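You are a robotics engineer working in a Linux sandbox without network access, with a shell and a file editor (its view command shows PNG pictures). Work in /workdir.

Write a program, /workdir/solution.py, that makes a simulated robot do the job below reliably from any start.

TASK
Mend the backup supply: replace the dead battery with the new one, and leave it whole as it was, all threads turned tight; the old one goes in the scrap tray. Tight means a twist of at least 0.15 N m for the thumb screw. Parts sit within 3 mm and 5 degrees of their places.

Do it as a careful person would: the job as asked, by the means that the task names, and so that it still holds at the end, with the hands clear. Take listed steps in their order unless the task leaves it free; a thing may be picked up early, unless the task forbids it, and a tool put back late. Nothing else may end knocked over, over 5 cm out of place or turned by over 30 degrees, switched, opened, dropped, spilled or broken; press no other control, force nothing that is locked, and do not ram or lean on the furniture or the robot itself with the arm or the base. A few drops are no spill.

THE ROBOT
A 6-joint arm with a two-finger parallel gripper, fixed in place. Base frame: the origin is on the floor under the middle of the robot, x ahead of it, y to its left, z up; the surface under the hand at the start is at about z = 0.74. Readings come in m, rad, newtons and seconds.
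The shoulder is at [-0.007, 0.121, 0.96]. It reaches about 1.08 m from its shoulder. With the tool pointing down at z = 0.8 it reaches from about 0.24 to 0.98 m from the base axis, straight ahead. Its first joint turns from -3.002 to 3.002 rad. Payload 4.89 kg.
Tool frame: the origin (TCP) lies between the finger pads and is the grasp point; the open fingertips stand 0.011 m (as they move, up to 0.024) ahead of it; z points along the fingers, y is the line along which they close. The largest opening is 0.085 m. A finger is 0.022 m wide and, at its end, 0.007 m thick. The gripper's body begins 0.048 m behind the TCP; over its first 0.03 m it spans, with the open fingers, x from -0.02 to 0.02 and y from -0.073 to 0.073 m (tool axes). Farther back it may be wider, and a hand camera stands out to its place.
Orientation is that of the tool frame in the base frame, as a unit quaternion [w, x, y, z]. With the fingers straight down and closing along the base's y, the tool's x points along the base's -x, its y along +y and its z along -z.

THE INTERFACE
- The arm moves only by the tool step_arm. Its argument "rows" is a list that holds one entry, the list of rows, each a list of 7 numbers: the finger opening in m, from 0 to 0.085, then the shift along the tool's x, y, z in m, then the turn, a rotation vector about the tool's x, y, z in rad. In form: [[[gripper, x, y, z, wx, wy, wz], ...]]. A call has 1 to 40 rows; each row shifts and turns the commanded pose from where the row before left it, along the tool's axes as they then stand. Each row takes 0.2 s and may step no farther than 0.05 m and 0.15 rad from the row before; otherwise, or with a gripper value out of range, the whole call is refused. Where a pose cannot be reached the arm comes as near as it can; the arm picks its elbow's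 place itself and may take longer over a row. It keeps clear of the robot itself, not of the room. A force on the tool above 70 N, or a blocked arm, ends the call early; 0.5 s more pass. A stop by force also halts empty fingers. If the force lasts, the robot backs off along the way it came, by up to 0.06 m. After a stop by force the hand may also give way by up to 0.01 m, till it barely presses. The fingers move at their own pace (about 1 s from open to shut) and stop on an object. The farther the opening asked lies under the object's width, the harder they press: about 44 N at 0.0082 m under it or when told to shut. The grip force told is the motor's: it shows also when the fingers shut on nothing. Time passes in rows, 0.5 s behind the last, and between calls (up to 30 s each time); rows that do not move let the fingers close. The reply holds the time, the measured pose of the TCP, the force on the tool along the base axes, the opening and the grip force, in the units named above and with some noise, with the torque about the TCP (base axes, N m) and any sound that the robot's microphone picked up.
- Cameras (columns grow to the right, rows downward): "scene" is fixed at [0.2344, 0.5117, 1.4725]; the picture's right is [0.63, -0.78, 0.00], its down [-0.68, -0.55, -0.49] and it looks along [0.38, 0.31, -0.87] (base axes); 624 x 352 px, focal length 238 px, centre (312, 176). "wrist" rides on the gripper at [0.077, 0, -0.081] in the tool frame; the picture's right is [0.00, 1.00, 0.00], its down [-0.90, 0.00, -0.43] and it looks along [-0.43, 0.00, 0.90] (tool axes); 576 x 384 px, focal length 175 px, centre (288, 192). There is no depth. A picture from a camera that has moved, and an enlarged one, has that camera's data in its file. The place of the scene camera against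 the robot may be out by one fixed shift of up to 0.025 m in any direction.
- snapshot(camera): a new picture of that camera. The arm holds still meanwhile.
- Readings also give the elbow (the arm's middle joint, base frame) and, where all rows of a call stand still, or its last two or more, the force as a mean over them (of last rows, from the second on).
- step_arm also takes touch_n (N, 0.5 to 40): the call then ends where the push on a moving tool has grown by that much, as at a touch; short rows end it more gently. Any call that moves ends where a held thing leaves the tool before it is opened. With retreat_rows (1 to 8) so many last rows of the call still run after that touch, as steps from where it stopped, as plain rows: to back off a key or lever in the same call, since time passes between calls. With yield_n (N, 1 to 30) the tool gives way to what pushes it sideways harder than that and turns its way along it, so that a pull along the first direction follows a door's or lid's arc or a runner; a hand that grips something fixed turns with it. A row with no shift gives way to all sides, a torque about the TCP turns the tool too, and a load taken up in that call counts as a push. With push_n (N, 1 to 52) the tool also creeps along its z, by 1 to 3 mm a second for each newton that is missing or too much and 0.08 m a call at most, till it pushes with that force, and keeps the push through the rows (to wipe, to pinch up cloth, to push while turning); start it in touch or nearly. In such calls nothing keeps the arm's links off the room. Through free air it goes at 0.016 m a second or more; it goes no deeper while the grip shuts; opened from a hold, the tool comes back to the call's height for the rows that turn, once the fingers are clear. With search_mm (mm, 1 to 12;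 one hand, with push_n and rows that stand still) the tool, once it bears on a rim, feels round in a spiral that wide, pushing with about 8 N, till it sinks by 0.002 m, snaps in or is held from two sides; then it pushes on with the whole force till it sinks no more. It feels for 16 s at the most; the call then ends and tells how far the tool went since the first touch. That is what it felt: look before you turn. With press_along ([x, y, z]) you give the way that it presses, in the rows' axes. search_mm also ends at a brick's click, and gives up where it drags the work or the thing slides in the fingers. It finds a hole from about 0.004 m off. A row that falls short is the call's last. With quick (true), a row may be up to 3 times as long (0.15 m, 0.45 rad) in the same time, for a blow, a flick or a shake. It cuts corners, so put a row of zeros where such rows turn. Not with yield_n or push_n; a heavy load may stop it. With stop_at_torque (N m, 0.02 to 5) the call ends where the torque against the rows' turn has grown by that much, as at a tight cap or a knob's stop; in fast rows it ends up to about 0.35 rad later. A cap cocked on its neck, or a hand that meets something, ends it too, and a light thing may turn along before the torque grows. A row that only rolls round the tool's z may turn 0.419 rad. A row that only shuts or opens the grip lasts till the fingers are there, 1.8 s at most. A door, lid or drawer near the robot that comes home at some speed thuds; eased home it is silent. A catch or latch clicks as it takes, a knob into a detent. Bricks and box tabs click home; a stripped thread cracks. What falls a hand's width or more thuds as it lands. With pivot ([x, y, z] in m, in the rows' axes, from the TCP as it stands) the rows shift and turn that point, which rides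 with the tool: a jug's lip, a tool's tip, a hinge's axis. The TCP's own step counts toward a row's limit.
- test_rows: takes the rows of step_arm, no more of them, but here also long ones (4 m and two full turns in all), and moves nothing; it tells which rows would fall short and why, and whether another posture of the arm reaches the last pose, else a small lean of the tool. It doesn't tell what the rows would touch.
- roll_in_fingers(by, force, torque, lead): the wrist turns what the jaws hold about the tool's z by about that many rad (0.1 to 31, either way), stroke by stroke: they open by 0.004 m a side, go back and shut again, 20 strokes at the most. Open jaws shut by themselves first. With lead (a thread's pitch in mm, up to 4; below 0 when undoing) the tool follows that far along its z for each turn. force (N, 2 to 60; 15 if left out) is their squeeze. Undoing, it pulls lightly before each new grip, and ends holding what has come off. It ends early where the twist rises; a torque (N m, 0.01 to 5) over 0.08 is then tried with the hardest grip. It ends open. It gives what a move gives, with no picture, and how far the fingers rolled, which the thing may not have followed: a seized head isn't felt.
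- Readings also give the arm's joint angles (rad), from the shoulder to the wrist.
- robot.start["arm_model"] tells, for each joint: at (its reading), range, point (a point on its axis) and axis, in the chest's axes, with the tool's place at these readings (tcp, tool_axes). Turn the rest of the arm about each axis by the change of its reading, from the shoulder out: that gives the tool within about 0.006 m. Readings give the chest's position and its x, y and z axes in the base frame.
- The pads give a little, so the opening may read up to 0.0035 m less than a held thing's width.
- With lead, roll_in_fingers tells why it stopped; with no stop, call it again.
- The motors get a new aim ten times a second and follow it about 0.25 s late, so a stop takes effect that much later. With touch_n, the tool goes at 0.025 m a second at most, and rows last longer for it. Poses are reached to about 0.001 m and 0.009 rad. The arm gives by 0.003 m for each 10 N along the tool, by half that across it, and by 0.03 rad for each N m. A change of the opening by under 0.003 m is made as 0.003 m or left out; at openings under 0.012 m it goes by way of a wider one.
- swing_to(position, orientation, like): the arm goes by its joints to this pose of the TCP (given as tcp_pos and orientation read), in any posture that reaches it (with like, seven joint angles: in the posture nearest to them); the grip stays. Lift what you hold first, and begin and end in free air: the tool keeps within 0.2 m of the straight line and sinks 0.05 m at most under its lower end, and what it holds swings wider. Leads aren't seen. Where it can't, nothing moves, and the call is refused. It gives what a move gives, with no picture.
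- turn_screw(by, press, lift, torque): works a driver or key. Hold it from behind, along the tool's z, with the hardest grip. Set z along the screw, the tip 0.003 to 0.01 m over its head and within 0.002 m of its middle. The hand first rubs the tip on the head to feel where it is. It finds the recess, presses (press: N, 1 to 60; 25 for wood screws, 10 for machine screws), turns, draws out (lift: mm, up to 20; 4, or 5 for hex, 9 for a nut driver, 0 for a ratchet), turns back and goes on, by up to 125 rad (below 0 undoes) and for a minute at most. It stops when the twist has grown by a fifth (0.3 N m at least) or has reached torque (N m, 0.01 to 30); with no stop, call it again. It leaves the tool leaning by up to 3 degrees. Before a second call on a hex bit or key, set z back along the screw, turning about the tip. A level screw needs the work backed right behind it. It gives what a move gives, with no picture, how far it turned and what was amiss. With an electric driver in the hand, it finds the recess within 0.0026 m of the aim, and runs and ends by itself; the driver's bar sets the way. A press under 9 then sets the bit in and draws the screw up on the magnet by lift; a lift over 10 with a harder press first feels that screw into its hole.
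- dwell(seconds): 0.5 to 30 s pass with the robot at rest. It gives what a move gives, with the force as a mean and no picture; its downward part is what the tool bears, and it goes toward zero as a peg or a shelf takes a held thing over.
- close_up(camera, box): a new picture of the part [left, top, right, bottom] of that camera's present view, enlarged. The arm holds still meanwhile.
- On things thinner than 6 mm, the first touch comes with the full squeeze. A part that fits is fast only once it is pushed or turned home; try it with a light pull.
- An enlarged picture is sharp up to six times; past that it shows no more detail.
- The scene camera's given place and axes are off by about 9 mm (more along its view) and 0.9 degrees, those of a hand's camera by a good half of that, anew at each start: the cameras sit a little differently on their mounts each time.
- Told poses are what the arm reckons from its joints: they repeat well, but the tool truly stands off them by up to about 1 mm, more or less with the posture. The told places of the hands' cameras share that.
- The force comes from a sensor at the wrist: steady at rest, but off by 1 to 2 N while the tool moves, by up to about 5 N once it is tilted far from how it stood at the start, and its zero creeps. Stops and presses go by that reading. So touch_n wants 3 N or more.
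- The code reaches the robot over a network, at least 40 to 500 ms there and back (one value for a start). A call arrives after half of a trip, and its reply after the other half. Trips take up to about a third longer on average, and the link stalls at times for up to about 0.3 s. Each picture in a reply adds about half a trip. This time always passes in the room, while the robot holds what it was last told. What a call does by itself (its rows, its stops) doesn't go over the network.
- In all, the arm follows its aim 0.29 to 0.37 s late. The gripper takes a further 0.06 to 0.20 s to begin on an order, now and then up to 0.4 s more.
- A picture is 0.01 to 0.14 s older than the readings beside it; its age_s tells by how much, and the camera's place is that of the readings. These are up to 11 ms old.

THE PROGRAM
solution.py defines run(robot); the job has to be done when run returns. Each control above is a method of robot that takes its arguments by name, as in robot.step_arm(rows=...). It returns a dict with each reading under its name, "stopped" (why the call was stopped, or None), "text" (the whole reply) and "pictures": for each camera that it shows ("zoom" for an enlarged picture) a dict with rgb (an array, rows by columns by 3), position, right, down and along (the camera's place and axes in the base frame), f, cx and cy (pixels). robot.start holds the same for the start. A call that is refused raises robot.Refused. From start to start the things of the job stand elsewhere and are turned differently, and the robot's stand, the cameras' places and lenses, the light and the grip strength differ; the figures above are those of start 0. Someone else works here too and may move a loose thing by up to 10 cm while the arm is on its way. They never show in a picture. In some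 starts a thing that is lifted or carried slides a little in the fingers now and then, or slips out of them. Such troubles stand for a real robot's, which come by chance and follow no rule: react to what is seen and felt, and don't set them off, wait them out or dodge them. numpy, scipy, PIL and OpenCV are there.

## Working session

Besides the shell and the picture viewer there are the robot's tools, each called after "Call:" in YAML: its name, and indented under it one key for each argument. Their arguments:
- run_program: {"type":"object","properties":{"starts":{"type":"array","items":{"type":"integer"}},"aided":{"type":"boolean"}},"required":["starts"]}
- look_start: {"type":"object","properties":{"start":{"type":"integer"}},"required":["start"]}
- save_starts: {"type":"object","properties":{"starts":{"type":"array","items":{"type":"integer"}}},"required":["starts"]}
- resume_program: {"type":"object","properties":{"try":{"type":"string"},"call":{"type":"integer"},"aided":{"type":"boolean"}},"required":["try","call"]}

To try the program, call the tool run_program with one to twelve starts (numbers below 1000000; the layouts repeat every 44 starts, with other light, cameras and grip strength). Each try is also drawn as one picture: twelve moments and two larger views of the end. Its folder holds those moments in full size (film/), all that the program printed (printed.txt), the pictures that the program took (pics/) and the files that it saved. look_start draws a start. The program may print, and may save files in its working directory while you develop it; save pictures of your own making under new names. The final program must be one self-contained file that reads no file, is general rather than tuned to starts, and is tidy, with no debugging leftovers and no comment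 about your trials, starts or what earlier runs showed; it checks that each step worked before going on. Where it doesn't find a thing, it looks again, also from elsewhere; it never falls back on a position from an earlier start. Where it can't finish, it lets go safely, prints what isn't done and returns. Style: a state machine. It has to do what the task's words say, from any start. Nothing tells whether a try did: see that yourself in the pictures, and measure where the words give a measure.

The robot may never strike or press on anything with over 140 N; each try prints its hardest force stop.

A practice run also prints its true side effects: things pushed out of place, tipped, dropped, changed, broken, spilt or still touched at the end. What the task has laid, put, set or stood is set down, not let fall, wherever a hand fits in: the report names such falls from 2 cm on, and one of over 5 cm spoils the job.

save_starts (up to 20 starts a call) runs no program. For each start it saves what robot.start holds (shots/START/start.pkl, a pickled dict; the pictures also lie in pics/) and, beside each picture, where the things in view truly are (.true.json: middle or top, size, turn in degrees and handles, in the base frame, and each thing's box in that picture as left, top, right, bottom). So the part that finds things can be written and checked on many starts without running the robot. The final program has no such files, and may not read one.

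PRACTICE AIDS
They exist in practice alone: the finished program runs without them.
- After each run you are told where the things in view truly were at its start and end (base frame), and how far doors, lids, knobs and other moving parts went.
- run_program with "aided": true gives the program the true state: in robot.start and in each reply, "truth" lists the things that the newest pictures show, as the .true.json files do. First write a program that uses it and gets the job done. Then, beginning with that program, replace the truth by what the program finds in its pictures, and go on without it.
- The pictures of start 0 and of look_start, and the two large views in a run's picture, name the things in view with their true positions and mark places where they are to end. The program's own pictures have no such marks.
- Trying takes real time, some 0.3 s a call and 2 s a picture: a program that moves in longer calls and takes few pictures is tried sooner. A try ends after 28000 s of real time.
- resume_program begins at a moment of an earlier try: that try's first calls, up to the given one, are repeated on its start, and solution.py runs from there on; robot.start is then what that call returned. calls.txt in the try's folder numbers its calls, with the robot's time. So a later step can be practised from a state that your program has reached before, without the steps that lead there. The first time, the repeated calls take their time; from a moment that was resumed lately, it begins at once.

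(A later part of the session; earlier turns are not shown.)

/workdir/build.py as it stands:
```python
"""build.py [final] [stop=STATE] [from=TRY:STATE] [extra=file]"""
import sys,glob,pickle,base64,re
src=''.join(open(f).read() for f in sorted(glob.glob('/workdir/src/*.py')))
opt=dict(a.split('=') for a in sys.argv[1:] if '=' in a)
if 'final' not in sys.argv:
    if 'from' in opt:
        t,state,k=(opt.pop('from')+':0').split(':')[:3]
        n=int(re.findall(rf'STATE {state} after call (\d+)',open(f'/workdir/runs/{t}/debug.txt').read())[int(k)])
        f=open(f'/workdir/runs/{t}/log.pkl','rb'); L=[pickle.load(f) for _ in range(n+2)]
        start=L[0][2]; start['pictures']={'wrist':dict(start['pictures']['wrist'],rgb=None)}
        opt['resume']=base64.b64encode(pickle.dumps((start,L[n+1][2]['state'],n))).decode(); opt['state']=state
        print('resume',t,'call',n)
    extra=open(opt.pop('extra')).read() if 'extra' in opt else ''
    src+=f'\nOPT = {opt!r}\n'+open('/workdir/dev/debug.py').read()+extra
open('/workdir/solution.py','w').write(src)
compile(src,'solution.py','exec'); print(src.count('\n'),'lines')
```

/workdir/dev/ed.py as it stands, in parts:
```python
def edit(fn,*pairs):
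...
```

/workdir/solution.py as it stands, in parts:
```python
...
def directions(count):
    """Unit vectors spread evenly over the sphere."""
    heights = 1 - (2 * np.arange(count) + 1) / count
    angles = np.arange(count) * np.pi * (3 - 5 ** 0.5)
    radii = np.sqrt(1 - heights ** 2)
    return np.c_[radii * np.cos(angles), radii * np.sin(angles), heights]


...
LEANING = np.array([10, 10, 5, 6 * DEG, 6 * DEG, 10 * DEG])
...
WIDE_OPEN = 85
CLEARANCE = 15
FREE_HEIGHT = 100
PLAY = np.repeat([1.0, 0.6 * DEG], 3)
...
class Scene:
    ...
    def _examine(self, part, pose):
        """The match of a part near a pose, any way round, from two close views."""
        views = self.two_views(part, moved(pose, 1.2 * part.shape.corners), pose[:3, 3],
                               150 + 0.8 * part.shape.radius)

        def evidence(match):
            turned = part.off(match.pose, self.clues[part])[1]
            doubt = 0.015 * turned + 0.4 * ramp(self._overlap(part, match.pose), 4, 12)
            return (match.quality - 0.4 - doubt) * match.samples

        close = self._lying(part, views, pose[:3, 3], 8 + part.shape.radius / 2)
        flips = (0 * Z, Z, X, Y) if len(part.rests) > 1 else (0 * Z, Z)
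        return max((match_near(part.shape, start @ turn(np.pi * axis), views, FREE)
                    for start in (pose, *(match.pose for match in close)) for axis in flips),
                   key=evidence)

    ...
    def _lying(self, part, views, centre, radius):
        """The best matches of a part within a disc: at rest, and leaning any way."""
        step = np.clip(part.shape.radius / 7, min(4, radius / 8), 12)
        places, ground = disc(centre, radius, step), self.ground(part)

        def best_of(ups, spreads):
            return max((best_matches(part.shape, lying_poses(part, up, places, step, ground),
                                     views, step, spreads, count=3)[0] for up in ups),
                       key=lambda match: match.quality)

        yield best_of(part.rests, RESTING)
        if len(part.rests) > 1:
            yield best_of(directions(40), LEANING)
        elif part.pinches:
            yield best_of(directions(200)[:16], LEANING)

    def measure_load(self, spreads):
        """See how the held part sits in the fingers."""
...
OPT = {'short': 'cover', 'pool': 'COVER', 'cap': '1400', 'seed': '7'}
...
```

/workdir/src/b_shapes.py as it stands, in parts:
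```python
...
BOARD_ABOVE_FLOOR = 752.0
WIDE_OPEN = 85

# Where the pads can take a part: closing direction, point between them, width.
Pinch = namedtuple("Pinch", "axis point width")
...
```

```bash
cd /workdir && cat src/e_scene.py
```

```text
# ---------------------------------------------------------------- looking

# The least quality of a match: where a thing is expected, anywhere, and to stop searching.
EXPECTED, SEEN, SURE = 0.45, 0.55, 0.7
CALIBRATION = np.array([6, 6, 10, DEG, DEG, DEG, 0.01, 20, 20, 20, 3 * DEG])
SEARCH_RADIUS = 140
SEARCH_CENTRES = list(itertools.product((-400, -220, -40, 130, 300), (-300, -105, 90)))
STAND_LIMITS = (-400, -265), (400, 250)

# Yaw, shift aside and lean of the hand for two views: as usual, and to see behind the unit.
VIEW_PAIRS = ([(-90 * DEG, 40, 16 * DEG), (-90 * DEG, -40, 0)],
              [(0, -25, 0), (-180 * DEG, 25, 0)])


class Scene:
    """Where the parts are, as far as the wrist camera has shown."""

    def __init__(self, arm):
        self.arm = arm
        self.wrist = View(arm.robot.start["pictures"]["wrist"])
        self.mount = inverse(arm.bench @ arm.pose) @ self.wrist.told
        self.lens = np.zeros(7)
        self.poses = {part: part.home for part in (BASE, DEAD, LINK, CLAMP, COVER, TRAY)}
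        self.poses[SCREW] = TIGHT_SCREW
        self.clues = {NEW: shift(*TRAY.home[:3, 3] * (-1, 1, 1))}
        self.obstacles = []

    def placed(self, *without):
        return FIXTURES + self.obstacles + [item for part, pose in self.poses.items()
                                            if part not in without for item in part.shape.at(pose)]

    def ground(self, *without):
        return Bodies(self.placed(*without))

    def note(self, part, pose):
        """Keep a pose that was seen, levelled and let down onto what lies just under it."""
        pose = part.levelled(pose)
        gap = self.ground(part).headroom(pose[None], part.shape.wire, 0)[0]
        self.poses[part] = shift(z=-gap) @ pose if 0 < gap < 3 else pose

    def forget(self, part):
        """Keep only a clue to where a part may be."""
        self.clues[part] = self.poses.pop(part)

    def home(self, part):
        return self.poses[BASE] @ part.home

    def is_home(self, part):
        return self.is_at(part, self.home(part))

    def is_at(self, part, target, distance=2.5, angle=4 * DEG):
        if part not in self.poses:
            return False
        return all(np.less(part.off(self.poses[part], target), (distance, angle)))

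    def picture(self, points, *subjects):
        """A close-up round some points; all known things but the subjects may hide them."""
        self.wrist.told = self.arm.bench @ self.arm.pose @ self.mount
        size = self.wrist.size
        pixels = projected(self.wrist.projection(self.arm.bench, self.lens), points).clip(0, size)
        low, high = pixels.min(0) - 12, pixels.max(0) + 12
        half = size / 2 * np.clip(((high - low) / size).max(), 1 / 5, 1)
        middle = np.clip((low + high) / 2, half, size - half)
        reply = self.arm.ask("close_up", camera="wrist",
                             box=np.r_[middle - half, middle + half].tolist())
        view = View(reply["pictures"]["zoom"])
        view.place(self.arm.bench, self.lens)
        screens = self.placed(*subjects) + hand(round(self.arm.gap), False).at(self.arm.pose)
        if self.arm.load and self.arm.load not in subjects:
            screens += self.arm.load.shape.at(self.arm.pose @ self.arm.in_hand)
        view.screens = Bodies(screens)
        return view

    def stand(self, point, distance, yaw=-90 * DEG, aside=0.0, lean=0.0):
        """The pose of the open hand with its camera a distance above a point, or clear above."""
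        tool = pointing_down(yaw, point) @ shift(*[0.2 * distance, aside, -distance]
                                                 - self.mount[:3, 3])
        tool = turn_about(point, X * lean) @ tool
        tool[:2, 3] = np.clip(tool[:2, 3], *STAND_LIMITS)
        for _ in range(2):
            tool = self.arm.reach.leaned(tool, point, 10, 40)
            headroom = self.ground().headroom(tool[None], hand(WIDE_OPEN).wire, 8)[0]
            tool = shift(z=max(CLEARANCE - headroom, FREE_HEIGHT - tool[2, 3], 0)) @ tool
        return tool

    def look_from(self, tool):
        """Take the open hand to a stand, over all parts and over where lost ones were last."""
        lost = [item for part, pose in self.clues.items() if part not in self.poses
                for item in part.shape.at(pose)]
        self.arm.opening = WIDE_OPEN
        self.arm.travel(tool, Bodies(self.placed() + lost), slack=50)

    def two_views(self, part, points, centre, distance):
        """Close-ups round some points, from the pair of stands that shows most of them."""
        def share(tool):
            eye = moved(tool, self.mount[:3, 3])
            return np.mean(self.ground(part).first_hits(eye, points) > 0.97)

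        usual, other = ([self.stand(centre, distance, *view) for view in pair]
                        for pair in VIEW_PAIRS)
        views = []
        for tool in other if min(map(share, other)) > min(map(share, usual)) + 0.05 else usual:
            self.look_from(tool)
            views.append(self.picture(points, part))
        return views

    def find_bench(self):
        """Put the bench frame roughly on the unit, looking about until a camera shows it."""
        arm = self.arm
        arm.set_bench(shift(z=BOARD_ABOVE_FLOOR))
        start, pictures = arm.pose, arm.robot.start["pictures"]
        for swing in (0, 0, 25, -25, 50, -50):
            if not pictures:
                arm.follow([turn(Z * swing * DEG) @ start])
                pictures = {name: arm.ask("snapshot", camera=name)["pictures"][name]
                            for name in ("wrist", "scene")}
            for name in ("wrist", "scene"):
                if self._fix_bench(pictures[name], 1050, 180):
                    return
            pictures = None
        raise Setback("the backup supply is not in sight")

    def _fix_bench(self, picture, radius, degrees):
        view = View(picture)
        view.place(self.arm.bench, self.lens)
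        view.screens = Bodies(hand(round(self.arm.gap), False).at(self.arm.pose))
        places = disc((0, 0), radius, 20)
        pixels = projected(view.matrix, np.c_[places, np.zeros(len(places))])
        places = places[np.all((pixels > 0) & (pixels < view.size), 1)]
        match = find_station(view, places, np.arange(-degrees, degrees, 4) * DEG)
        if match.quality > SEEN:
            self.arm.set_bench(self.arm.bench @ shift(*match.pose[:3, 3])
                               @ turn(Z * heading(match.pose)))
        return match.quality > SEEN

    def calibrate(self):
        """Work out the camera's true mount and the bench frame from views of the closed unit."""
        top, views = Z * 82, []
        self.look_from(self.stand(top, 240))
        if not self._fix_bench(self.arm.ask("snapshot", camera="wrist")["pictures"]["wrist"],
                               60, 12):
            raise Setback("the backup supply is not where it seemed to be")
        unit_corners = np.vstack([solid.corners for solid in CLOSED_UNIT])
        for distance, yaw, aside, lean in ((240, -90, 0, 0), (170, -180, 0, 0), (160, -90, 0, 25),
                                           (170, 0, 0, 0), (200, -90, 200, 0), (200, -90, -250, 0)):
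            self.look_from(self.stand(top, distance, yaw * DEG, aside, lean * DEG))
            views.append(self.picture(GAUGE.corners if distance >= 200 else 1.15 * unit_corners))
            views[-1].screens = Bodies(hand(WIDE_OPEN, False).at(self.arm.pose))
        if not any(self._fit_mount(views, offset)
                   for offset in sorted(disc((0, 0), 20, 6), key=length)):
            raise Setback("the views of the unit do not agree")

    def _fit_mount(self, views, offset):
        """Try a calibration, beginning with camera and bench both off by an offset."""
        offset = np.array([*offset, 0])
        camera = inverse(self.arm.bench) @ views[0].told

        def unpack(values):
            return (self.arm.bench @ shift(*values[7:10] + offset) @ turn(Z * values[10]),
                    np.r_[values[:3] + offset @ camera[:3, :3], values[3:7]])

        def model(values):
            return np.eye(4), [view.projection(*unpack(values)) for view in views]

        bench, lens = unpack(adjust(GAUGE, views, model, CALIBRATION, np.geomspace(14, 0.7, 12)))
        for view in views:
            view.place(bench, lens)
        qualities = [quality(GAUGE, np.eye(4), view) for view in views]
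        if min(qualities) < EXPECTED or np.mean(qualities) < 0.66:
            return False
        self.lens = lens
        self.arm.set_bench(bench)
        return True

    def glance(self, part, spreads=FLAT):
        """Look from where the hand is whether a part lies as believed; if not, forget it."""
        pose = self.poses[part]
        view = self.picture(moved(pose, part.shape.corners), part)
        match = match_near(part.shape, pose, [view], spreads)
        if match.quality > EXPECTED:
            self.note(part, match.pose)
        else:
            self.forget(part)
        return part in self.poses

    def visit(self, part, spreads=FLAT):
        """Go and glance at a part from above."""
        self.look_from(self.stand(self.poses[part][:3, 3], 150 + 0.8 * part.shape.radius))
        return self.glance(part, spreads)

    def confirm(self, part):
        """See whether a part still lies as believed, and find it if not."""
        if part in self.poses:
            self.visit(part, RESTING if part.pinches else FLAT)
        self.find(part)

    def follow_unit(self):
        """See where the unit, which is loose, stands now; what is in it has gone along."""
        base, mark = self.poses[BASE], COVER if self.is_home(COVER) else BASE
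        relative = {part: inverse(base) @ pose for part, pose in self.poses.items()}
        if self.visit(mark) or self.search(mark, [base[:2, 3]]):
            base = shift(*self.poses[mark][:2, 3]) @ turn(Z * heading(self.poses[mark]))
        self.poses.update({part: base @ pose for part, pose in relative.items()
                           if np.all(np.abs(pose[:2, 3]) < UNIT_HALF)})

    def find(self, part):
        """Search for a part whose pose isn't known: first round its clue, then everywhere."""
        if part not in self.poses:
            clue = self.clues[part][:2, 3]
            centres = [clue, *sorted(SEARCH_CENTRES, key=lambda centre: length(centre - clue))]
            if not self.search(part, centres):
                raise Setback(f"the {part.name} is not to be found")

    def search(self, part, centres):
        """Look for a part round one centre after the other; tells whether it was found.

        The more places have shown nothing better, the sooner a middling match is taken.
        """
        best = Match(SEEN, None, 0)
        guesses = ((rank, guess) for rank, centre in enumerate(centres)
                   for guess in self._guesses(part, np.array([*centre, 25])))
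        for rank, guess in guesses:
            if guess.quality > 0.8 * best.quality:
                best = max(best, self._examine(part, guess.pose), key=lambda m: m.quality)
            if best.quality > max(SURE - 0.025 * rank, SEEN):
                break
        if best.pose is not None:
            self.note(part, max(part.twins(best.pose), key=lambda p: p[2, :3] @ part.rests[0]))
        return part in self.poses

    def _examine(self, part, pose):
        """The match of a part near a pose, any way round, from two close views."""
        views = self.two_views(part, moved(pose, 1.2 * part.shape.corners), pose[:3, 3],
                               150 + 0.8 * part.shape.radius)

        def evidence(match):
            turned = part.off(match.pose, self.clues[part])[1]
            doubt = 0.015 * turned + 0.4 * ramp(self._overlap(part, match.pose), 4, 12)
            return (match.quality - 0.4 - doubt) * match.samples

        close = self._lying(part, views, pose[:3, 3], 8 + part.shape.radius / 2)
        flips = (0 * Z, Z, X, Y) if part.pinches else (0 * Z, Z)
        return max((match_near(part.shape, start @ turn(np.pi * axis), views, FREE)
                    for start in (pose, *(match.pose for match in close)) for axis in flips),
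                   key=evidence)

    def _overlap(self, part, pose):
        """How deep a pose would have a part in the worktop or, outside the unit, in anything."""
        if np.all(np.abs(pose - self.poses.get(BASE, pose))[:2, 3] < UNIT_HALF):
            return part.sunk(pose)
        distances = self.ground(part).distances(moved(pose, part.shape.corners))
        return max(part.sunk(pose), -distances.min())

    def _guesses(self, part, centre):
        """Matches of a part round a centre: at its clue, at its home, or anywhere."""
        area = disc(centre, SEARCH_RADIUS + part.shape.radius / 2, 20)
        views = self.two_views(part, np.c_[area, np.zeros(len(area))], centre, 260)
        yield match_near(part.shape, self.clues[part], views, LEANING)
        if part.pinches:
            yield match_near(part.shape, self.home(part), views, LEANING)
        yield from self._lying(part, views, centre, SEARCH_RADIUS)

    def _lying(self, part, views, centre, radius):
        """The best matches of a part within a disc: at rest, leaning, and tumbled."""
        step = np.clip(part.shape.radius / 7, min(4, radius / 8), 12)
        places, ground = disc(centre, radius, step), self.ground(part)

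        def best_of(ups, spreads):
            return max((best_matches(part.shape, lying_poses(part, up, places, step, ground),
                                     views, step, spreads, count=3)[0] for up in ups),
                       key=lambda match: match.quality)

        yield best_of(part.rests, RESTING)
        if part.pinches:
            ups = directions(max(40, round(part.shape.radius ** 2 / 80)))
            for group in np.split(ups, [len(ups) // 4]):
                yield best_of(group, LEANING)

    def measure_load(self, spreads):
        """See how the held part sits in the fingers."""
        arm = self.arm
        pose = arm.pose @ arm.in_hand
        view = self.picture(moved(pose, arm.load.shape.corners), arm.load)
        match = match_near(arm.load.shape, pose, [view], spreads, arm.pose[:3, :3])
        if match.quality > EXPECTED:
            arm.in_hand = inverse(arm.pose) @ match.pose
        return match.quality > EXPECTED
```

```bash
cd /workdir && cat src/f_handling.py src/g_job.py
```

```text
# ---------------------------------------------------------------- planning

STEEPEST = 63 * DEG
RISE, MOST_LEAN = 90, 24
APPROACH = 32
STOPOVER = (220, -70)

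# Source and goal are poses of a part; the holder is the part that the goal lies in, if any.
Plan = namedtuple("Plan", "source grip goal holder")


class Planner:
    """Chooses grips, and places to put things down."""

    def __init__(self, arm, scene):
        self.arm, self.scene = arm, scene

    def stance(self, part, pose, grips):
        """The tool's pose for each grip of a part, leant where it would be out of reach."""
        pivot = moved(pose, part.pinches[0].point)
        return self.arm.reach.leaned(pose @ grips, pivot, RISE, MOST_LEAN)

    def costs(self, part, grips, pose, ground):
        """How awkward each grip is with the part at a pose; infinite where it can't be had."""
        own = np.array([grip.pose for grip in grips])
        tools = self.stance(part, pose, own)
        slants = slant(-tools[:, :3, 2])
        leans = length((tools - pose @ own)[:, :3, 2])
        overhangs = ramp(np.abs(tools[:, 0] @ [100, 0, -70, 1]), 340, 440)
        costs = slants + 0.3 * slants ** 2 + 2 * leans + 0.2 * overhangs
        costs += 0.1 * ramp(np.abs(self.arm.reach.posture(tools)[2]), 2.4, 2.9)
        possible = ((slants < STEEPEST) & self.arm.reach.allows(tools, RISE)
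                    & self.arm.reach.allows(tools @ shift(z=-APPROACH), RISE / 2))
        gaps = np.array([(round(grip.pinch.width), grip.opening) for grip in grips])
        for shut, opening in np.unique(gaps[possible], axis=0):
            alike = possible & (gaps == (shut, opening)).all(1)
            points = np.vstack([hand(shut).wire, hand(opening).wire,
                                hand(opening).corners - Z * APPROACH])
            possible[alike] = ground.headroom(tools[alike], points, 1) > 1.2
        return np.where(possible, costs, np.inf)

    def pickups(self, part, failed):
        """The ways to take a part up as it lies, each as: its pose, a grip, the cost."""
        grips, ground = part.grips, self.scene.ground(part)
        penalties = np.array([grip.cost for grip in grips])
        for bad in failed:
            penalties += [0.6 * (grip.pinch is bad.pinch
                                 and grip.pose[:3, 0] @ bad.pose[:3, 0] > 0.9) for grip in grips]
        for pose in part.twins(self.scene.poses[part], most=12):
            costs = self.costs(part, grips, pose, ground) + penalties
            leant = inverse(pose) @ self.stance(part, pose, np.array([g.pose for g in grips]))
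            for i in np.flatnonzero(costs < np.inf):
                yield pose, grips[i]._replace(pose=leant[i]), costs[i]

    def plan(self, part, ways, goals, holder):
        """A grip that takes a part to one of the goals, or else to a place on the way there."""
        ground = self.scene.ground(part)
        sources, pickups, first = zip(*ways)

        def table(grips, poses, fitting=False):
            costs = np.array([self.costs(part, grips, pose, ground) for pose in poses])
            return np.where([not fitting or part.fits_by(grip) for grip in grips], costs, np.inf)

        totals = first + table(pickups, goals, holder is BASE)
        totals += np.linspace(0, 0.1, len(goals))[:, None]
        if totals.min() == np.inf:
            last = table(part.grips, goals[::len(goals) // 8 + 1], holder is BASE).min(0)
            goals, holder = self.stopovers(part), None
            between = table(part.grips, goals) + [grip.cost for grip in part.grips]
            onward = (between + last).min(1)
            onward = np.minimum(onward, 2 + (between + (between + onward[:, None]).min(0)).min(1))
            totals = first + table(pickups, goals) + onward[:, None]
        if totals.min() == np.inf:
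            raise Setback(f"no grip turns the {part.name} the right way up")
        goal, way = np.unravel_index(totals.argmin(), totals.shape)
        return Plan(sources[way], pickups[way], goals[goal], holder)

    def stroke(self, part):
        """Two tool poses between which the shut fingers push a part into the open, if any."""
        pose, ground = self.scene.poses[part], self.scene.ground(part)
        rim, core = (moved(pose, size * part.shape.wire) for size in (1, 0.6))
        level = part.foot(pose) + 3
        for span, yaw, side in itertools.product(range(30, 150, 20), range(0, 360, 15), (Y, -Y)):
            upright = pointing_down(yaw * DEG, (*pose[:2, 3], level + 5))
            way = upright[:3, :3] @ side
            steps = np.linspace(0, span, 12)[:, None] * way
            if (ground.heights(core + steps[:, None]).max() > level
                    or ground.heights(rim + steps[-1], 16).max() > level):
                continue
            behind = ((rim - pose[:3, 3]) @ way).min()
            tips = [shift(*way * s) for s in behind + np.linspace(-16, span - 8, 12)] @ upright
            for aside, pitch in itertools.product((0, 4, 8, 12), (0, -15, -30)):
                tools = tips @ shift(aside) @ turn(Y * pitch * DEG) @ shift(z=-fingertip(0))
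                if (ground.headroom(tools, hand(0).wire, 2).min() > 1.2
                        and self.arm.reach.allows(tools, RISE).all()):
                    return [tools[0], tools[-1]]
        return []

    def free_place(self, part, footprint, wish, margins):
        """The place nearest to a wish where a footprint lies on bare board with room round it."""
        places = disc(wish, 600, 10)
        points = places[:, None] + footprint
        ground = self.scene.ground(part)
        on_board = (ground.heights(points) == 0).all(1)
        for margin in margins:
            free = places[on_board & (ground.heights(points, margin) == 0).all(1)]
            if len(free):
                return shift(*free[length(free - wish).argmin()])
        raise Setback(f"there is no room to put the {part.name} down")

    def parking(self, part, wish):
        """An upright pose on the board, turned as in the unit."""
        pose = part.resting(part.rests[0], heading(part.home))
        corners = moved(pose, part.shape.corners)[:, :2]
        lines = np.linspace(corners.min(0) - 8, corners.max(0) + 8, 9)
        footprint = np.stack(np.meshgrid(*lines.T), -1).reshape(-1, 2)
        return [self.free_place(part, footprint, wish, [16]) @ pose]

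    def stopovers(self, part):
        """Poses in the open in which a part can be left while the grip is changed."""
        place = self.free_place(part, disc((0, 0), max(40, 0.8 * part.shape.radius), 20),
                                STOPOVER, [50, 35, 20, 10])
        return [place @ part.resting(up, yaw * DEG)
                for up in part.rests for yaw in range(0, 360, 45)]

    def aside(self, part, grip):
        """The stopover that is easiest with the grip that the part is held in."""
        ground = self.scene.ground(part)
        return min(self.stopovers(part), key=lambda pose: self.costs(part, [grip], pose, ground)[0])

    def in_tray(self, part):
        """Upright poses on the tray's floor, the ones in the middle first."""
        offsets = sorted(itertools.product((0, -17, 17), (0, -24, 24)), key=length)
        poses = [shift(*offset, TRAY_FLOOR) @ part.resting(Z, (yaw + half) * DEG)
                 for offset in offsets for yaw in (0, -20, 20, -35, 35) for half in (0, 180)]
        return [self.scene.poses[TRAY] @ pose for pose in poses
                if np.all(np.abs(moved(pose, part.shape.corners)[:, :2]) < TRAY_INSIDE - 6)]


# ---------------------------------------------------------------- handling

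# How far above its home a part first meets the unit, the push in N that takes it home,
# how far from home it may then seem to be, and how widely it may feel for its way in.
Fit = namedtuple("Fit", "entry push slack spiral", defaults=[0])
FITS = {NEW: Fit(31, 12, 2.5), LINK: Fit(8, 30, 2), CLAMP: Fit(7, 30, 2),
        COVER: Fit(9, 10, 1.5), SCREW: Fit(8, 4, 1.8, spiral=3)}
NUDGES = [(0, 0), (0, 0), (1.3, 0), (-1.3, 0), (0, 1.3), (0, -1.3)]
GIVE = 0.3
COVER_PASSAGE = shift(-160, -28) @ turn(Z * 18 * DEG)


class Handler:
    """Takes parts up and puts them down."""

    def __init__(self, arm, scene, planner):
        self.arm, self.scene, self.planner = arm, scene, planner
        self.failed = {}
        self.grip = None

    def bring(self, part, goals, arrived, holder=None):
        """Move a part until a look shows that it has arrived; a holder is what it goes into."""
        for _ in range(6):
            self.scene.find(part)
            if arrived():
                return
            ways = list(self.planner.pickups(part, self.failed.get(part, [])))
            if not ways:
                self.push_clear(part)
                continue
            plan = self.planner.plan(part, ways, goals(), holder)
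            self.scene.poses[part] = plan.source
            if self.straddle(part, plan.grip):
                self.lift(part)
                if not self.put(plan.goal, plan.holder):
                    self.put(self.planner.aside(part, plan.grip))
                    raise Setback(f"the place for the {part.name} does not take it")
        if part not in self.scene.poses or not arrived():
            raise Setback(f"the {part.name} does not come to lie as it should")

    def push_clear(self, part):
        """Push a part out of a spot where no grip fits."""
        arm, stroke, ground = self.arm, self.planner.stroke(part), self.scene.ground()
        self.scene.forget(part)
        if not stroke:
            raise Setback(f"the fingers cannot get at the {part.name}")
        arm.opening = 0
        arm.travel(shift(z=APPROACH) @ stroke[0], ground)
        arm.follow(stroke, 4, touch=10)
        arm.rise(2 * APPROACH, 12)

    def straddle(self, part, grip):
        """Bring the open fingers round a part, unless a last look shows it elsewhere."""
        arm, scene = self.arm, self.scene
        believed, arm.opening = scene.poses[part], grip.opening
        tool = self.planner.stance(part, believed, grip.pose)
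        arm.travel(tool @ shift(z=-APPROACH), scene.ground())
        if not (scene.glance(part) and scene.is_at(part, believed, 6, 6 / part.shape.radius)):
            return False
        self.grip, tool = grip, self.planner.stance(part, scene.poses[part], grip.pose)
        arm.settle(tool @ shift(z=-APPROACH))
        if arm.follow([tool], 3, touch=5) or arm.settle(tool):
            self.miss(part, "the fingers met something")
        return True

    def miss(self, part, reason):
        self.failed.setdefault(part, []).append(self.grip)
        self.scene.forget(part)
        raise Setback(f"{reason} at the {part.name}")

    def holding(self):
        return (abs(self.arm.gap - self.grip.pinch.width) < 3.5
                and self.arm.reading["gripper_force"] > 8)

    def lift(self, part):
        """Shut the fingers on a part and draw it straight up."""
        arm, pinch = self.arm, self.grip.pinch
        arm.set_opening(max(pinch.width - 14, 0))
        if not self.holding():
            self.miss(part, "the grip is wrong")
        in_hand = inverse(arm.pose) @ self.scene.poses.pop(part)
        axis, point = in_hand[:3, :3] @ pinch.axis, moved(in_hand, pinch.point)
        if self.grip.is_square:
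            in_hand = turn_about(point, aligning(axis, Y * np.sign(axis[1]))) @ in_hand
        arm.load, arm.in_hand = part, shift(y=-point[1]) @ in_hand
        pull = 6 if part is SCREW else 30
        if arm.rise(14, 2, pull) and arm.rise(10, 1, pull):
            raise Stuck(f"the {part.name} did not come along")
        self.failed.pop(part, None)
        self.check_load()
        if moved(arm.in_hand, pinch.point)[2] > point[2] + 4:
            raise Setback(f"the {part.name} has slid towards the fingertips")

    def tool_for(self, goal):
        """The tool's pose that has the held part at a goal, its lowest point no lower."""
        arm = self.arm
        tool = self.planner.stance(arm.load, goal, inverse(arm.in_hand))
        return shift(z=arm.load.foot(goal) - arm.load.foot(tool @ arm.in_hand)) @ tool

    def check_load(self):
        spreads = PINCHED if self.grip.is_square else LEANING
        if not (self.holding() and self.scene.measure_load(spreads)):
            raise Setback(f"the {self.arm.load.name} is not in the fingers as it was")

    def hover(self, goal):
        """Take the held part to just above a goal."""
        arm, ground = self.arm, self.scene.ground()
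        height = CLEARANCE - ground.headroom(goal[None], arm.load.shape.wire, 8)[0]
        arm.travel(shift(z=height) @ self.tool_for(goal), ground)

    def carry_over(self, goal):
        """Hover over a goal, and correct for how the part is seen to sit in the fingers there.

        The cover passes lengthwise over the unit and clear of the tray, so that no edge
        would roll it over if it fell.
        """
        arm, passage = self.arm, self.scene.home(COVER) @ COVER_PASSAGE
        ends = sorted(pose[0, 3] for pose in (arm.pose @ arm.in_hand, goal))
        if arm.load is COVER and ends[0] < passage[0, 3] < ends[1]:
            self.hover(passage)
        self.hover(goal)
        self.check_load()
        self.hover(goal)

    def lower(self, tool, entry, push, spiral=0):
        """Go down onto a tool pose, slowly from the entry on; tells how many mm are missing."""
        arm = self.arm
        above = shift(z=entry + 4) @ tool
        if not (arm.follow([above], 4, touch=5) or arm.settle(above)):
            arm.rise(-entry - 7 - 2 * GIVE * push, 1 + entry / 30, push)
            if spiral:
                arm.feel_for_hole(spiral)
        if not self.holding():
            raise Setback(f"the {arm.load.name} has left the fingers")
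        return arm.pose[2, 3] - tool[2, 3]

    def put(self, goal, holder=None):
        """Leave the held part at a goal, unless the place won't take it.

        One picture may confirm that the part is there; anything else calls for a proper look.
        """
        scene, part = self.scene, self.arm.load
        self.carry_over(goal)
        if holder is TRAY:
            believed = scene.poses[TRAY]
            if not (scene.glance(TRAY) and scene.is_at(TRAY, believed, 6)):
                return False
        if not (self.fit(goal) if holder is BASE else self.set_down(goal)):
            return False
        self.let_go()
        if scene.glance(part, LEANING) and not scene.is_at(part, goal, angle=3 * DEG):
            scene.forget(part)
        return True

    def set_down(self, goal):
        """Lower the held part onto a goal; if something is in the way, note that."""
        missing = self.lower(self.tool_for(goal), 0, 7)
        if missing > 8:
            self.scene.obstacles.append((box(40, 40, (0, 1)), shift(*goal[:2, 3])))
        return missing <= 8

    def fit(self, home):
        """Push the held part home, trying again close by where it bears on a rim."""
        arm, fit = self.arm, FITS[self.arm.load]
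        for nudge in NUDGES:
            tool = self.tool_for(shift(*nudge) @ home)
            arm.settle(shift(z=arm.aim[2, 3] - tool[2, 3]) @ tool)
            missing = self.lower(tool, fit.entry, fit.push, fit.spiral)
            if -3.5 < missing < fit.slack or "snap" in arm.reading["text"]:
                return True
            arm.rise(8, 3)
            self.check_load()
        return False

    def let_go(self):
        """Open the fingers and draw them back."""
        arm = self.arm
        if arm.load:
            self.scene.poses[arm.load] = arm.pose @ arm.in_hand
        arm.set_opening(self.grip.opening)
        arm.load = self.grip = None
        arm.follow([arm.aim @ shift(z=-APPROACH)], 12)

    def recover(self):
        """Get the hand empty and clear, wherever it is."""
        arm, part = self.arm, self.arm.load
        if part:
            arm.act("dwell", seconds=1)
            if self.holding():
                arm.rise(TABLE_Z - part.foot(arm.pose @ arm.in_hand), 2, touch=6)
        if self.grip:
            self.let_go()
        if part:
            self.scene.forget(part)


# ---------------------------------------------------------------- the job

PARKING = {COVER: (-230, -65), SCREW: (-60, -115), LINK: (25, -105), CLAMP: (100, -105)}
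THREAD_LEAD = 0.8
LOOSENING_TORQUE, TIGHTENING_TORQUE, SURELY_TIGHT = 0.5, 0.35, 0.25
TRIES_PER_STATE = 6


class State(enum.Enum):
    """The states in their usual order, each with what is to be done in it."""
    SURVEY = "find the supply and the new battery"
    LOOSEN_SCREW = "undo the thumb screw"
    REMOVE_SCREW = "lay the thumb screw aside"
    REMOVE_COVER = "take the cover off"
    REMOVE_CLAMP = "take the clamp off"
    REMOVE_LINK = "take the terminal link off"
    SCRAP_BATTERY = "put the dead battery in the scrap tray"
    FIT_BATTERY = "put the new battery in"
    FIT_LINK = "push the terminal link home"
    FIT_CLAMP = "push the clamp home"
    FIT_COVER = "put the cover on"
    FIT_SCREW = "set the thumb screw on its thread"
    TIGHTEN_SCREW = "tighten the thumb screw"
    INSPECT = "check the finished work"
    DONE = "nothing"


class Job:
    """The state machine. Each state's method does and checks its step, and names the next."""

    def __init__(self, robot):
        self.arm = Arm(robot)
        self.scene = Scene(self.arm)
        self.planner = Planner(self.arm, self.scene)
        self.handler = Handler(self.arm, self.scene, self.planner)
        self.state = State.SURVEY
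        self.tries = dict.fromkeys(State, 0)

    def run(self):
        while self.state is not State.DONE and self.tries[self.state] < TRIES_PER_STATE:
            self.tries[self.state] += 1
            try:
                if self.state is not State.SURVEY:
                    self.scene.follow_unit()
                self.state = getattr(self, self.state.name.lower())()
            except Setback as setback:
                print(f"Setback while trying to {self.state.value}: {setback}.")
                self.handler.recover()
        self.arm.rise(max(200 - self.arm.pose[2, 3], 0))
        states = list(State)
        left = [state.value for state in states[states.index(self.state):-1]]
        print(f"Not done: {'; '.join(left)}." if left else "The supply is mended.")

    def survey(self):
        self.scene.find_bench()
        self.scene.calibrate()
        self.scene.find(NEW)
        return State.LOOSEN_SCREW

    def loosen_screw(self):
        """The undone screw is left standing in its hole, to be taken by a handier grip."""
        if "come off" not in self.roll_screw(-1, LOOSENING_TORQUE):
            raise Setback("the thumb screw has not come off its thread")
        self.arm.opening = 15
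        self.arm.follow([shift(z=-14) @ self.arm.aim @ turn(Z * -5 * DEG)], 1, touch=3)
        self.handler.let_go()
        self.scene.poses[SCREW] = self.scene.home(SCREW)
        return State.REMOVE_SCREW

    def remove_screw(self):
        try:
            self.park(SCREW)
        except Stuck:
            self.handler.recover()
            self.scene.poses[SCREW] = self.scene.home(SCREW)
            return State.LOOSEN_SCREW
        return State.REMOVE_COVER

    def remove_cover(self):
        self.scene.confirm(TRAY)
        self.park(COVER)
        return State.FIT_COVER if self.scene.is_home(NEW) else State.REMOVE_CLAMP

    def remove_clamp(self):
        self.park(CLAMP)
        return State.REMOVE_LINK

    def remove_link(self):
        self.park(LINK)
        return State.SCRAP_BATTERY

    def scrap_battery(self):
        self.scene.confirm(TRAY)
        self.handler.bring(DEAD, lambda: self.planner.in_tray(DEAD), self.is_scrapped, TRAY)
        return State.INSPECT if self.scene.is_home(NEW) else State.FIT_BATTERY

    def fit_battery(self):
        self.fit(NEW)
        return State.FIT_LINK

    def fit_link(self):
        self.fit(LINK)
        return State.FIT_CLAMP

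    def fit_clamp(self):
        self.fit(CLAMP)
        return State.FIT_COVER

    def fit_cover(self):
        self.fit(COVER)
        return State.FIT_SCREW

    def fit_screw(self):
        self.fit(SCREW)
        return State.TIGHTEN_SCREW

    def tighten_screw(self):
        stopped = self.roll_screw(1, TIGHTENING_TORQUE)
        slip = re.search(r"at about ([\d.]+) N m", stopped)
        if not ("torque asked for" in stopped or (slip and float(slip[1]) >= SURELY_TIGHT)):
            raise Setback("the thumb screw has not come tight")
        self.handler.let_go()
        self.scene.poses[SCREW] = self.scene.poses[BASE] @ TIGHT_SCREW
        return State.INSPECT

    def inspect(self):
        for part in (SCREW, COVER, TRAY, DEAD):
            self.scene.confirm(part)
        if not (self.scene.is_at(SCREW, self.scene.poses[BASE] @ TIGHT_SCREW)
                and self.scene.is_home(COVER)):
            return State.LOOSEN_SCREW
        if not self.is_scrapped():
            return State.SCRAP_BATTERY
        self.scene.look_from(self.scene.stand(Y * -100, 300))
        return State.DONE

    def park(self, part):
        """Put a part down in the open on the board."""
        def is_parked():
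            pose = self.scene.poses[part]
            around = self.scene.ground(part).heights(moved(pose, part.shape.wire), 12)
            return pose[2, :3] @ part.rests[0] > np.cos(10 * DEG) and around.max() <= 0

        self.handler.bring(part, lambda: self.planner.parking(part, PARKING[part]), is_parked)

    def fit(self, part):
        """Put a part in its place in the unit."""
        home = self.scene.home(part)
        self.handler.bring(part, lambda: part.twins(home, most=12),
                           lambda: self.scene.is_home(part), BASE)
        self.scene.poses[part] = home

    def is_scrapped(self):
        pose = inverse(self.scene.poses[TRAY]) @ self.scene.poses[DEAD]
        inside = np.all(np.abs(moved(pose, DEAD.shape.corners)[:, :2]) < TRAY_INSIDE + 3)
        return inside and pose[2, 3] < TRAY_FLOOR + 31

    def roll_screw(self, way, torque):
        """Roll the screw in the fingers until something ends that; tells what did."""
        arm = self.arm
        self.handler.grip = grip = SCREW.grips[0]
        tool = shift(*self.scene.poses[SCREW][:3, 3]) @ turn(Z * -90 * DEG) @ grip.pose
        arm.opening = grip.opening
        arm.travel(tool @ shift(z=-APPROACH), self.scene.ground())
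        if arm.follow([tool], 3, touch=5):
            raise Setback("the fingers met something at the thumb screw")
        for _ in range(6):
            arm.settle(shift(z=arm.aim[2, 3] - tool[2, 3]) @ tool)
            stopped = arm.act("roll_in_fingers", by=31 * way, lead=THREAD_LEAD * way, torque=torque)
            if stopped:
                return stopped
        return ""


def run(robot):
    Job(robot).run()
```

```bash
cd /workdir && rm -rf dev/src_v3 && cp -r src dev/src_v3 && cp dev/src_v2/b_shapes.py src/b_shapes.py && python - <<'E'
exec(open('dev/ed.py').read())
edit('d',("CLEARANCE = 15\n","WIDE_OPEN = 85\nCLEARANCE = 15\n"))
edit('e',("(0 * Z, Z, X, Y) if part.pinches else","(0 * Z, Z, X, Y) if len(part.rests) > 1 else"),
 ("at rest, leaning, and tumbled.","at rest, and leaning any way."),
 ("""        if part.pinches:
            ups = directions(max(40""","    def measure_load","""        if len(part.rests) > 1:
            yield best_of(directions(40), LEANING)
        elif part.pinches:
            yield best_of(directions(140)[:35], LEANING)

"""))
E
diff -r src dev/src_v2; python build.py final; awk 'length>100' solution.py; python -m pyflakes solution.py 2>&1 | head
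```

```text
diff -r src/d_arm.py dev/src_v2/d_arm.py
173,174c173,174
<     def travel(self, target, ground, slack=3):
<         """Go to within slack mm of a pose, over everything that stands on the way."""
---
>     def travel(self, target, ground):
>         """Go to a pose over everything that stands on the way."""
181c181
<         if stopped or apart(self.pose, target)[0] > slack:
---
>         if stopped or apart(self.pose, target)[0] > 3:
diff -r src/e_scene.py dev/src_v2/e_scene.py
8c8
< STAND_LIMITS = (-400, -265), (400, 250)
---
> FARTHEST_ASIDE = 400
79c79
<         tool[:2, 3] = np.clip(tool[:2, 3], *STAND_LIMITS)
---
>         tool[0, 3] = np.clip(tool[0, 3], -FARTHEST_ASIDE, FARTHEST_ASIDE)
87,89d86
<         """Take the open hand to a stand, over all parts and over where lost ones were last."""
<         lost = [item for part, pose in self.clues.items() if part not in self.poses
<                 for item in part.shape.at(pose)]
91c88
<         self.arm.travel(tool, Bodies(self.placed() + lost), slack=50)
---
>         self.arm.travel(tool, self.ground())
277c274
<             yield best_of(directions(140)[:35], LEANING)
---
>             yield best_of(directions(200)[:16], LEANING)
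1803 lines
python3.13: No module named pyflakes
```

```bash
cd /workdir && grep -c "OPT" solution.py; tail -5 solution.py; md5sum solution.py; ls runs | tail -3
```

```text
0
        return ""


def run(robot):
    Job(robot).run()
5362433824ff4e938fb108ef4832c536  solution.py
043_start206
043_start207
043_start220
```

Call:
run_program:
  starts: [221,223,225,228,231,234,237,240,243,246,249,250]

```text
start 221: the simulator could not run this start; take another

start 223: the simulator could not run this start; take another

start 225: the simulator could not run this start; take another

start 228: the simulator could not run this start; take another

start 231: the simulator could not run this start; take another

start 234: the simulator could not run this start; take another

start 237: the simulator could not run this start; take another

start 240: the program ran to its end; ended at 953 s after 240 calls; force stops 0; side effects: none; picture: runs/044_start240/film.png
truly, at the start (base frame, m): new battery middle [0.801, 0.325, 0.781], turned -22.0 degrees; supply cover middle [0.565, 0.531, 0.816], turned -45.0 degrees; thumb screw middle [0.516, 0.58, 0.835], turned -45.0 degrees; ups scrap top [0.449, 0.76, 0.756], turned -45.0 degrees; backup supply unit middle [0.565, 0.531, 0.791], turned -45.0 degrees; grey job board middle [0.573, 0.538, 0.746], turned -45.0 degrees
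truly, at the end (base frame, m): supply cover middle [0.565, 0.531, 0.817], turned -45.0 degrees; thumb screw middle [0.516, 0.58, 0.835], turned -171.0 degrees; dead battery middle [0.449, 0.76, 0.785], turned -45.0 degrees; ups scrap top [0.449, 0.76, 0.756], turned -45.0 degrees; backup supply unit middle [0.565, 0.531, 0.791], turned -45.0 degrees; grey job board middle [0.573, 0.538, 0.746], turned -45.0 degrees; scrap tray middle [0.449, 0.76, 0.767], turned -45.0 degrees; backup supply leaflet middle [0.79, 0.712, 0.873], turned -46.0 degrees
The supply is mended.

start 243: the simulator could not run this start; take another

start 246: the program ran to its end; ended at 1097 s after 261 calls; force stops 0; side effects: none; picture: runs/044_start246/film.png
truly, at the start (base frame, m): new battery middle [0.73, 0.31, 0.781], turned -50.0 degrees; supply cover middle [0.53, 0.424, 0.816], turned -45.0 degrees; thumb screw middle [0.481, 0.474, 0.835], turned -45.0 degrees; ups scrap top [0.414, 0.654, 0.756], turned -45.0 degrees; blue staff t-shirt middle [0.878, 0.079, 0.784], its own corners (two of the hem, then the upper outer ends) [[0.818, 0.007, 0.743], [0.873, 0.099, 0.742], [0.913, -0.069, 0.752], [0.788, 0.072, 0.741]], the middle of its top edge [0.979, 0.134, 0.745], 12% lying open
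truly, at the end (base frame, m): supply cover middle [0.53, 0.425, 0.817], turned -45.0 degrees; thumb screw middle [0.481, 0.474, 0.835], turned 106.0 degrees; dead battery middle [0.414, 0.654, 0.785], turned -45.0 degrees; ups scrap top [0.414, 0.654, 0.756], turned -45.0 degrees; backup supply unit middle [0.531, 0.425, 0.791], turned -45.0 degrees; grey job board middle [0.537, 0.431, 0.746], turned -45.0 degrees; scrap tray middle [0.414, 0.654, 0.767], turned -45.0 degrees; backup supply leaflet middle [0.733, 0.639, 0.873], turned -44.0 degrees
The supply is mended.

start 249: the program ran to its end; ended at 949 s after 240 calls; force stops 0; side effects: none; picture: runs/044_start249/film.png
truly, at the start (base frame, m): new battery middle [0.858, 0.417, 0.781], turned 93.0 degrees; supply cover middle [0.566, 0.53, 0.816], turned -45.0 degrees; thumb screw middle [0.516, 0.58, 0.835], turned -45.0 degrees; ups scrap top [0.449, 0.76, 0.756], turned -45.0 degrees
truly, at the end (base frame, m): supply cover middle [0.566, 0.53, 0.817], turned -45.0 degrees; thumb screw middle [0.516, 0.58, 0.835], turned -174.0 degrees; dead battery middle [0.45, 0.76, 0.785], turned -45.0 degrees; ups scrap top [0.449, 0.76, 0.756], turned -45.0 degrees; backup supply unit middle [0.566, 0.53, 0.791], turned -45.0 degrees; grey job board middle [0.573, 0.537, 0.746], turned -45.0 degrees; scrap tray middle [0.449, 0.76, 0.767], turned -45.0 degrees; backup supply leaflet middle [0.758, 0.746, 0.873], turned -43.0 degrees
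The supply is mended.

start 250: the program ran to its end; ended at 916 s after 232 calls; force stops 0; side effects: none; picture: runs/044_start250/film.png
truly, at the start (base frame, m): new battery middle [0.851, 0.404, 0.781], turned -2.0 degrees; supply cover middle [0.566, 0.53, 0.816], turned -45.0 degrees; thumb screw middle [0.516, 0.58, 0.835], turned -45.0 degrees; ups scrap top [0.449, 0.76, 0.756], turned -45.0 degrees; backup supply unit middle [0.566, 0.53, 0.791], turned -45.0 degrees; grey job board middle [0.573, 0.537, 0.746], turned -45.0 degrees
truly, at the end (base frame, m): supply cover middle [0.566, 0.53, 0.817], turned -45.0 degrees; thumb screw middle [0.516, 0.58, 0.835], turned -174.0 degrees; dead battery middle [0.449, 0.76, 0.785], turned -45.0 degrees; ups scrap top [0.449, 0.76, 0.756], turned -45.0 degrees; backup supply unit middle [0.566, 0.53, 0.791], turned -45.0 degrees; grey job board middle [0.573, 0.538, 0.746], turned -45.0 degrees; scrap tray middle [0.449, 0.76, 0.767], turned -45.0 degrees; backup supply leaflet middle [0.767, 0.732, 0.873], turned -45.0 degrees
The supply is mended.
```

```bash
cd /workdir; ls -d runs/044*; for d in runs/044*; do echo $d $(ls $d | tr '\n' ' '); done; df -h /workdir /tmp | cat; free -g; nproc; du -sh runs; ps aux --sort=-%cpu | head -5 | cut -c1-160
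```

```text
runs/044_start221
runs/044_start223
runs/044_start225
runs/044_start228
runs/044_start231
runs/044_start234
runs/044_start237
runs/044_start240
runs/044_start243
runs/044_start246
runs/044_start249
runs/044_start250
runs/044_start221 pics printed.txt solution.py
runs/044_start223 pics printed.txt solution.py
runs/044_start225 pics printed.txt solution.py
runs/044_start228 pics printed.txt solution.py
runs/044_start231 pics printed.txt solution.py
runs/044_start234 pics printed.txt solution.py
runs/044_start237 pics printed.txt solution.py
runs/044_start240 calls.txt film film.png pics printed.txt solution.py
runs/044_start243 pics printed.txt solution.py
runs/044_start246 calls.txt film film.png pics printed.txt solution.py
runs/044_start249 calls.txt film film.png pics printed.txt solution.py
runs/044_start250 calls.txt film film.png pics printed.txt solution.py
Filesystem      Size  Used Avail Use% Mounted on
/dev/vda        252G  8.1G   74G  10% /
/dev/vda        252G  8.1G   74G  10% /
               total        used        free      shared  buff/cache   available
Mem:               3           0           3           0           0           3
Swap:              0           0           0
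2
6.6G	runs
USER       PID %CPU %MEM    VSZ   RSS TTY      STAT START   TIME COMMAND
root     11302  0.5  0.0      0     0 ?        I    18:56   0:10 [kdamond.0]
root         1  0.4  0.3  66908 14388 ?        S<Ll 01:18   5:16 /process_api --firecracker-init --addr 0.0.0.0:2024 --max-ws-buffer-size 32768 --block-local-co
root     14699  0.0  0.0      0     0 ?        I    19:17   0:00 [kworker/1:2-events]
```

View /workdir/runs/044_start246/film.png

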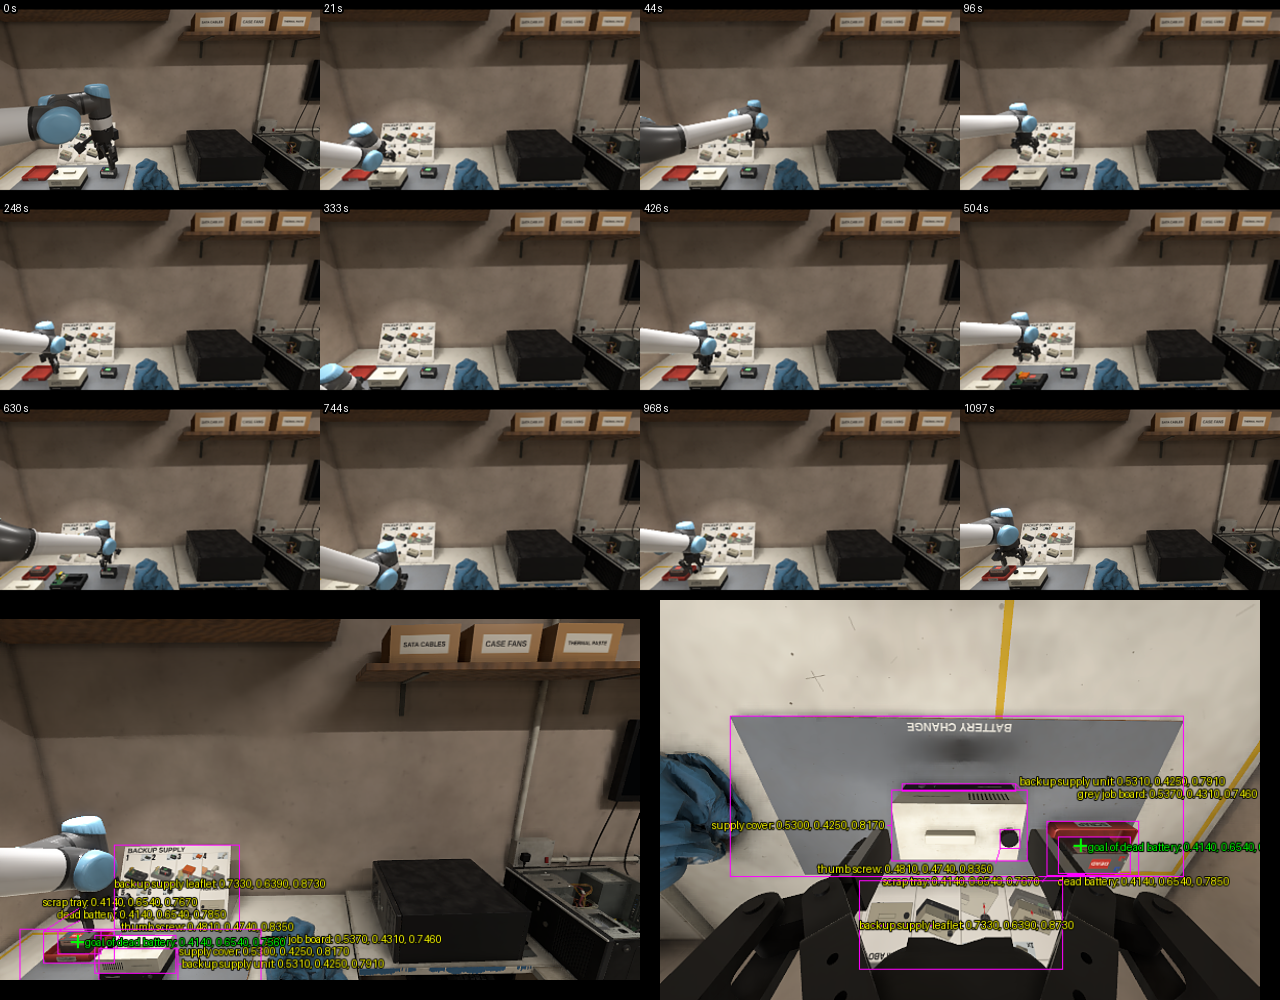

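```bash
cd /workdir && for d in runs/044*; do echo "$d n=$(ls $d/pics | wc -l) last=$(ls $d/pics | tail -1) sol=$(stat -c %y $d/solution.py | cut -c12-19) first=$(stat -c %y $d/pics/$(ls $d/pics | head -1) | cut -c12-19) lastt=$(stat -c %y $d/pics/$(ls $d/pics | tail -1) | cut -c12-19) printed=$(stat -c '%s %y' $d/printed.txt | cut -c1-24)"; cat $d/printed.txt; done; dmesg 2>/dev/null | tail -8 | cut -c1-200; free -m
```

```text
runs/044_start221 n=26 last=030_zoom.png sol=18:45:18 first=00:00:00 lastt=00:00:00 printed=0 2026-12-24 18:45:19.50
runs/044_start223 n=26 last=029_zoom.png sol=18:44:43 first=00:00:00 lastt=00:00:00 printed=0 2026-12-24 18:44:44.41
runs/044_start225 n=26 last=030_zoom.png sol=18:45:17 first=00:00:00 lastt=00:00:00 printed=0 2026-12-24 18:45:18.18
runs/044_start228 n=26 last=032_zoom.png sol=18:44:43 first=00:00:00 lastt=00:00:00 printed=0 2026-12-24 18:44:43.98
runs/044_start231 n=26 last=029_zoom.png sol=18:44:42 first=00:00:00 lastt=00:00:00 printed=0 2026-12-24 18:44:43.25
runs/044_start234 n=26 last=034_zoom.png sol=18:44:43 first=00:00:00 lastt=00:00:00 printed=0 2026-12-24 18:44:43.73
runs/044_start237 n=26 last=030_zoom.png sol=18:45:17 first=00:00:00 lastt=00:00:00 printed=0 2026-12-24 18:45:17.77
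runs/044_start240 n=146 last=272_zoom.png sol=18:45:58 first=00:00:00 lastt=00:00:00 printed=22 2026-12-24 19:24:45.1
The supply is mended.
runs/044_start243 n=26 last=027_zoom.png sol=18:45:17 first=00:00:00 lastt=00:00:00 printed=0 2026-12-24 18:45:18.01
runs/044_start246 n=156 last=295_zoom.png sol=18:46:03 first=00:00:00 lastt=00:00:00 printed=22 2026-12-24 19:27:01.7
The supply is mended.
runs/044_start249 n=146 last=270_zoom.png sol=18:45:58 first=00:00:00 lastt=00:00:00 printed=22 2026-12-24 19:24:26.2
The supply is mended.
runs/044_start250 n=146 last=263_zoom.png sol=18:46:01 first=00:00:00 lastt=00:00:00 printed=22 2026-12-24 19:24:01.5
The supply is mended.
               total        used        free      shared  buff/cache   available
Mem:            3984         354        3657          13         192        3629
Swap:              0           0           0
```

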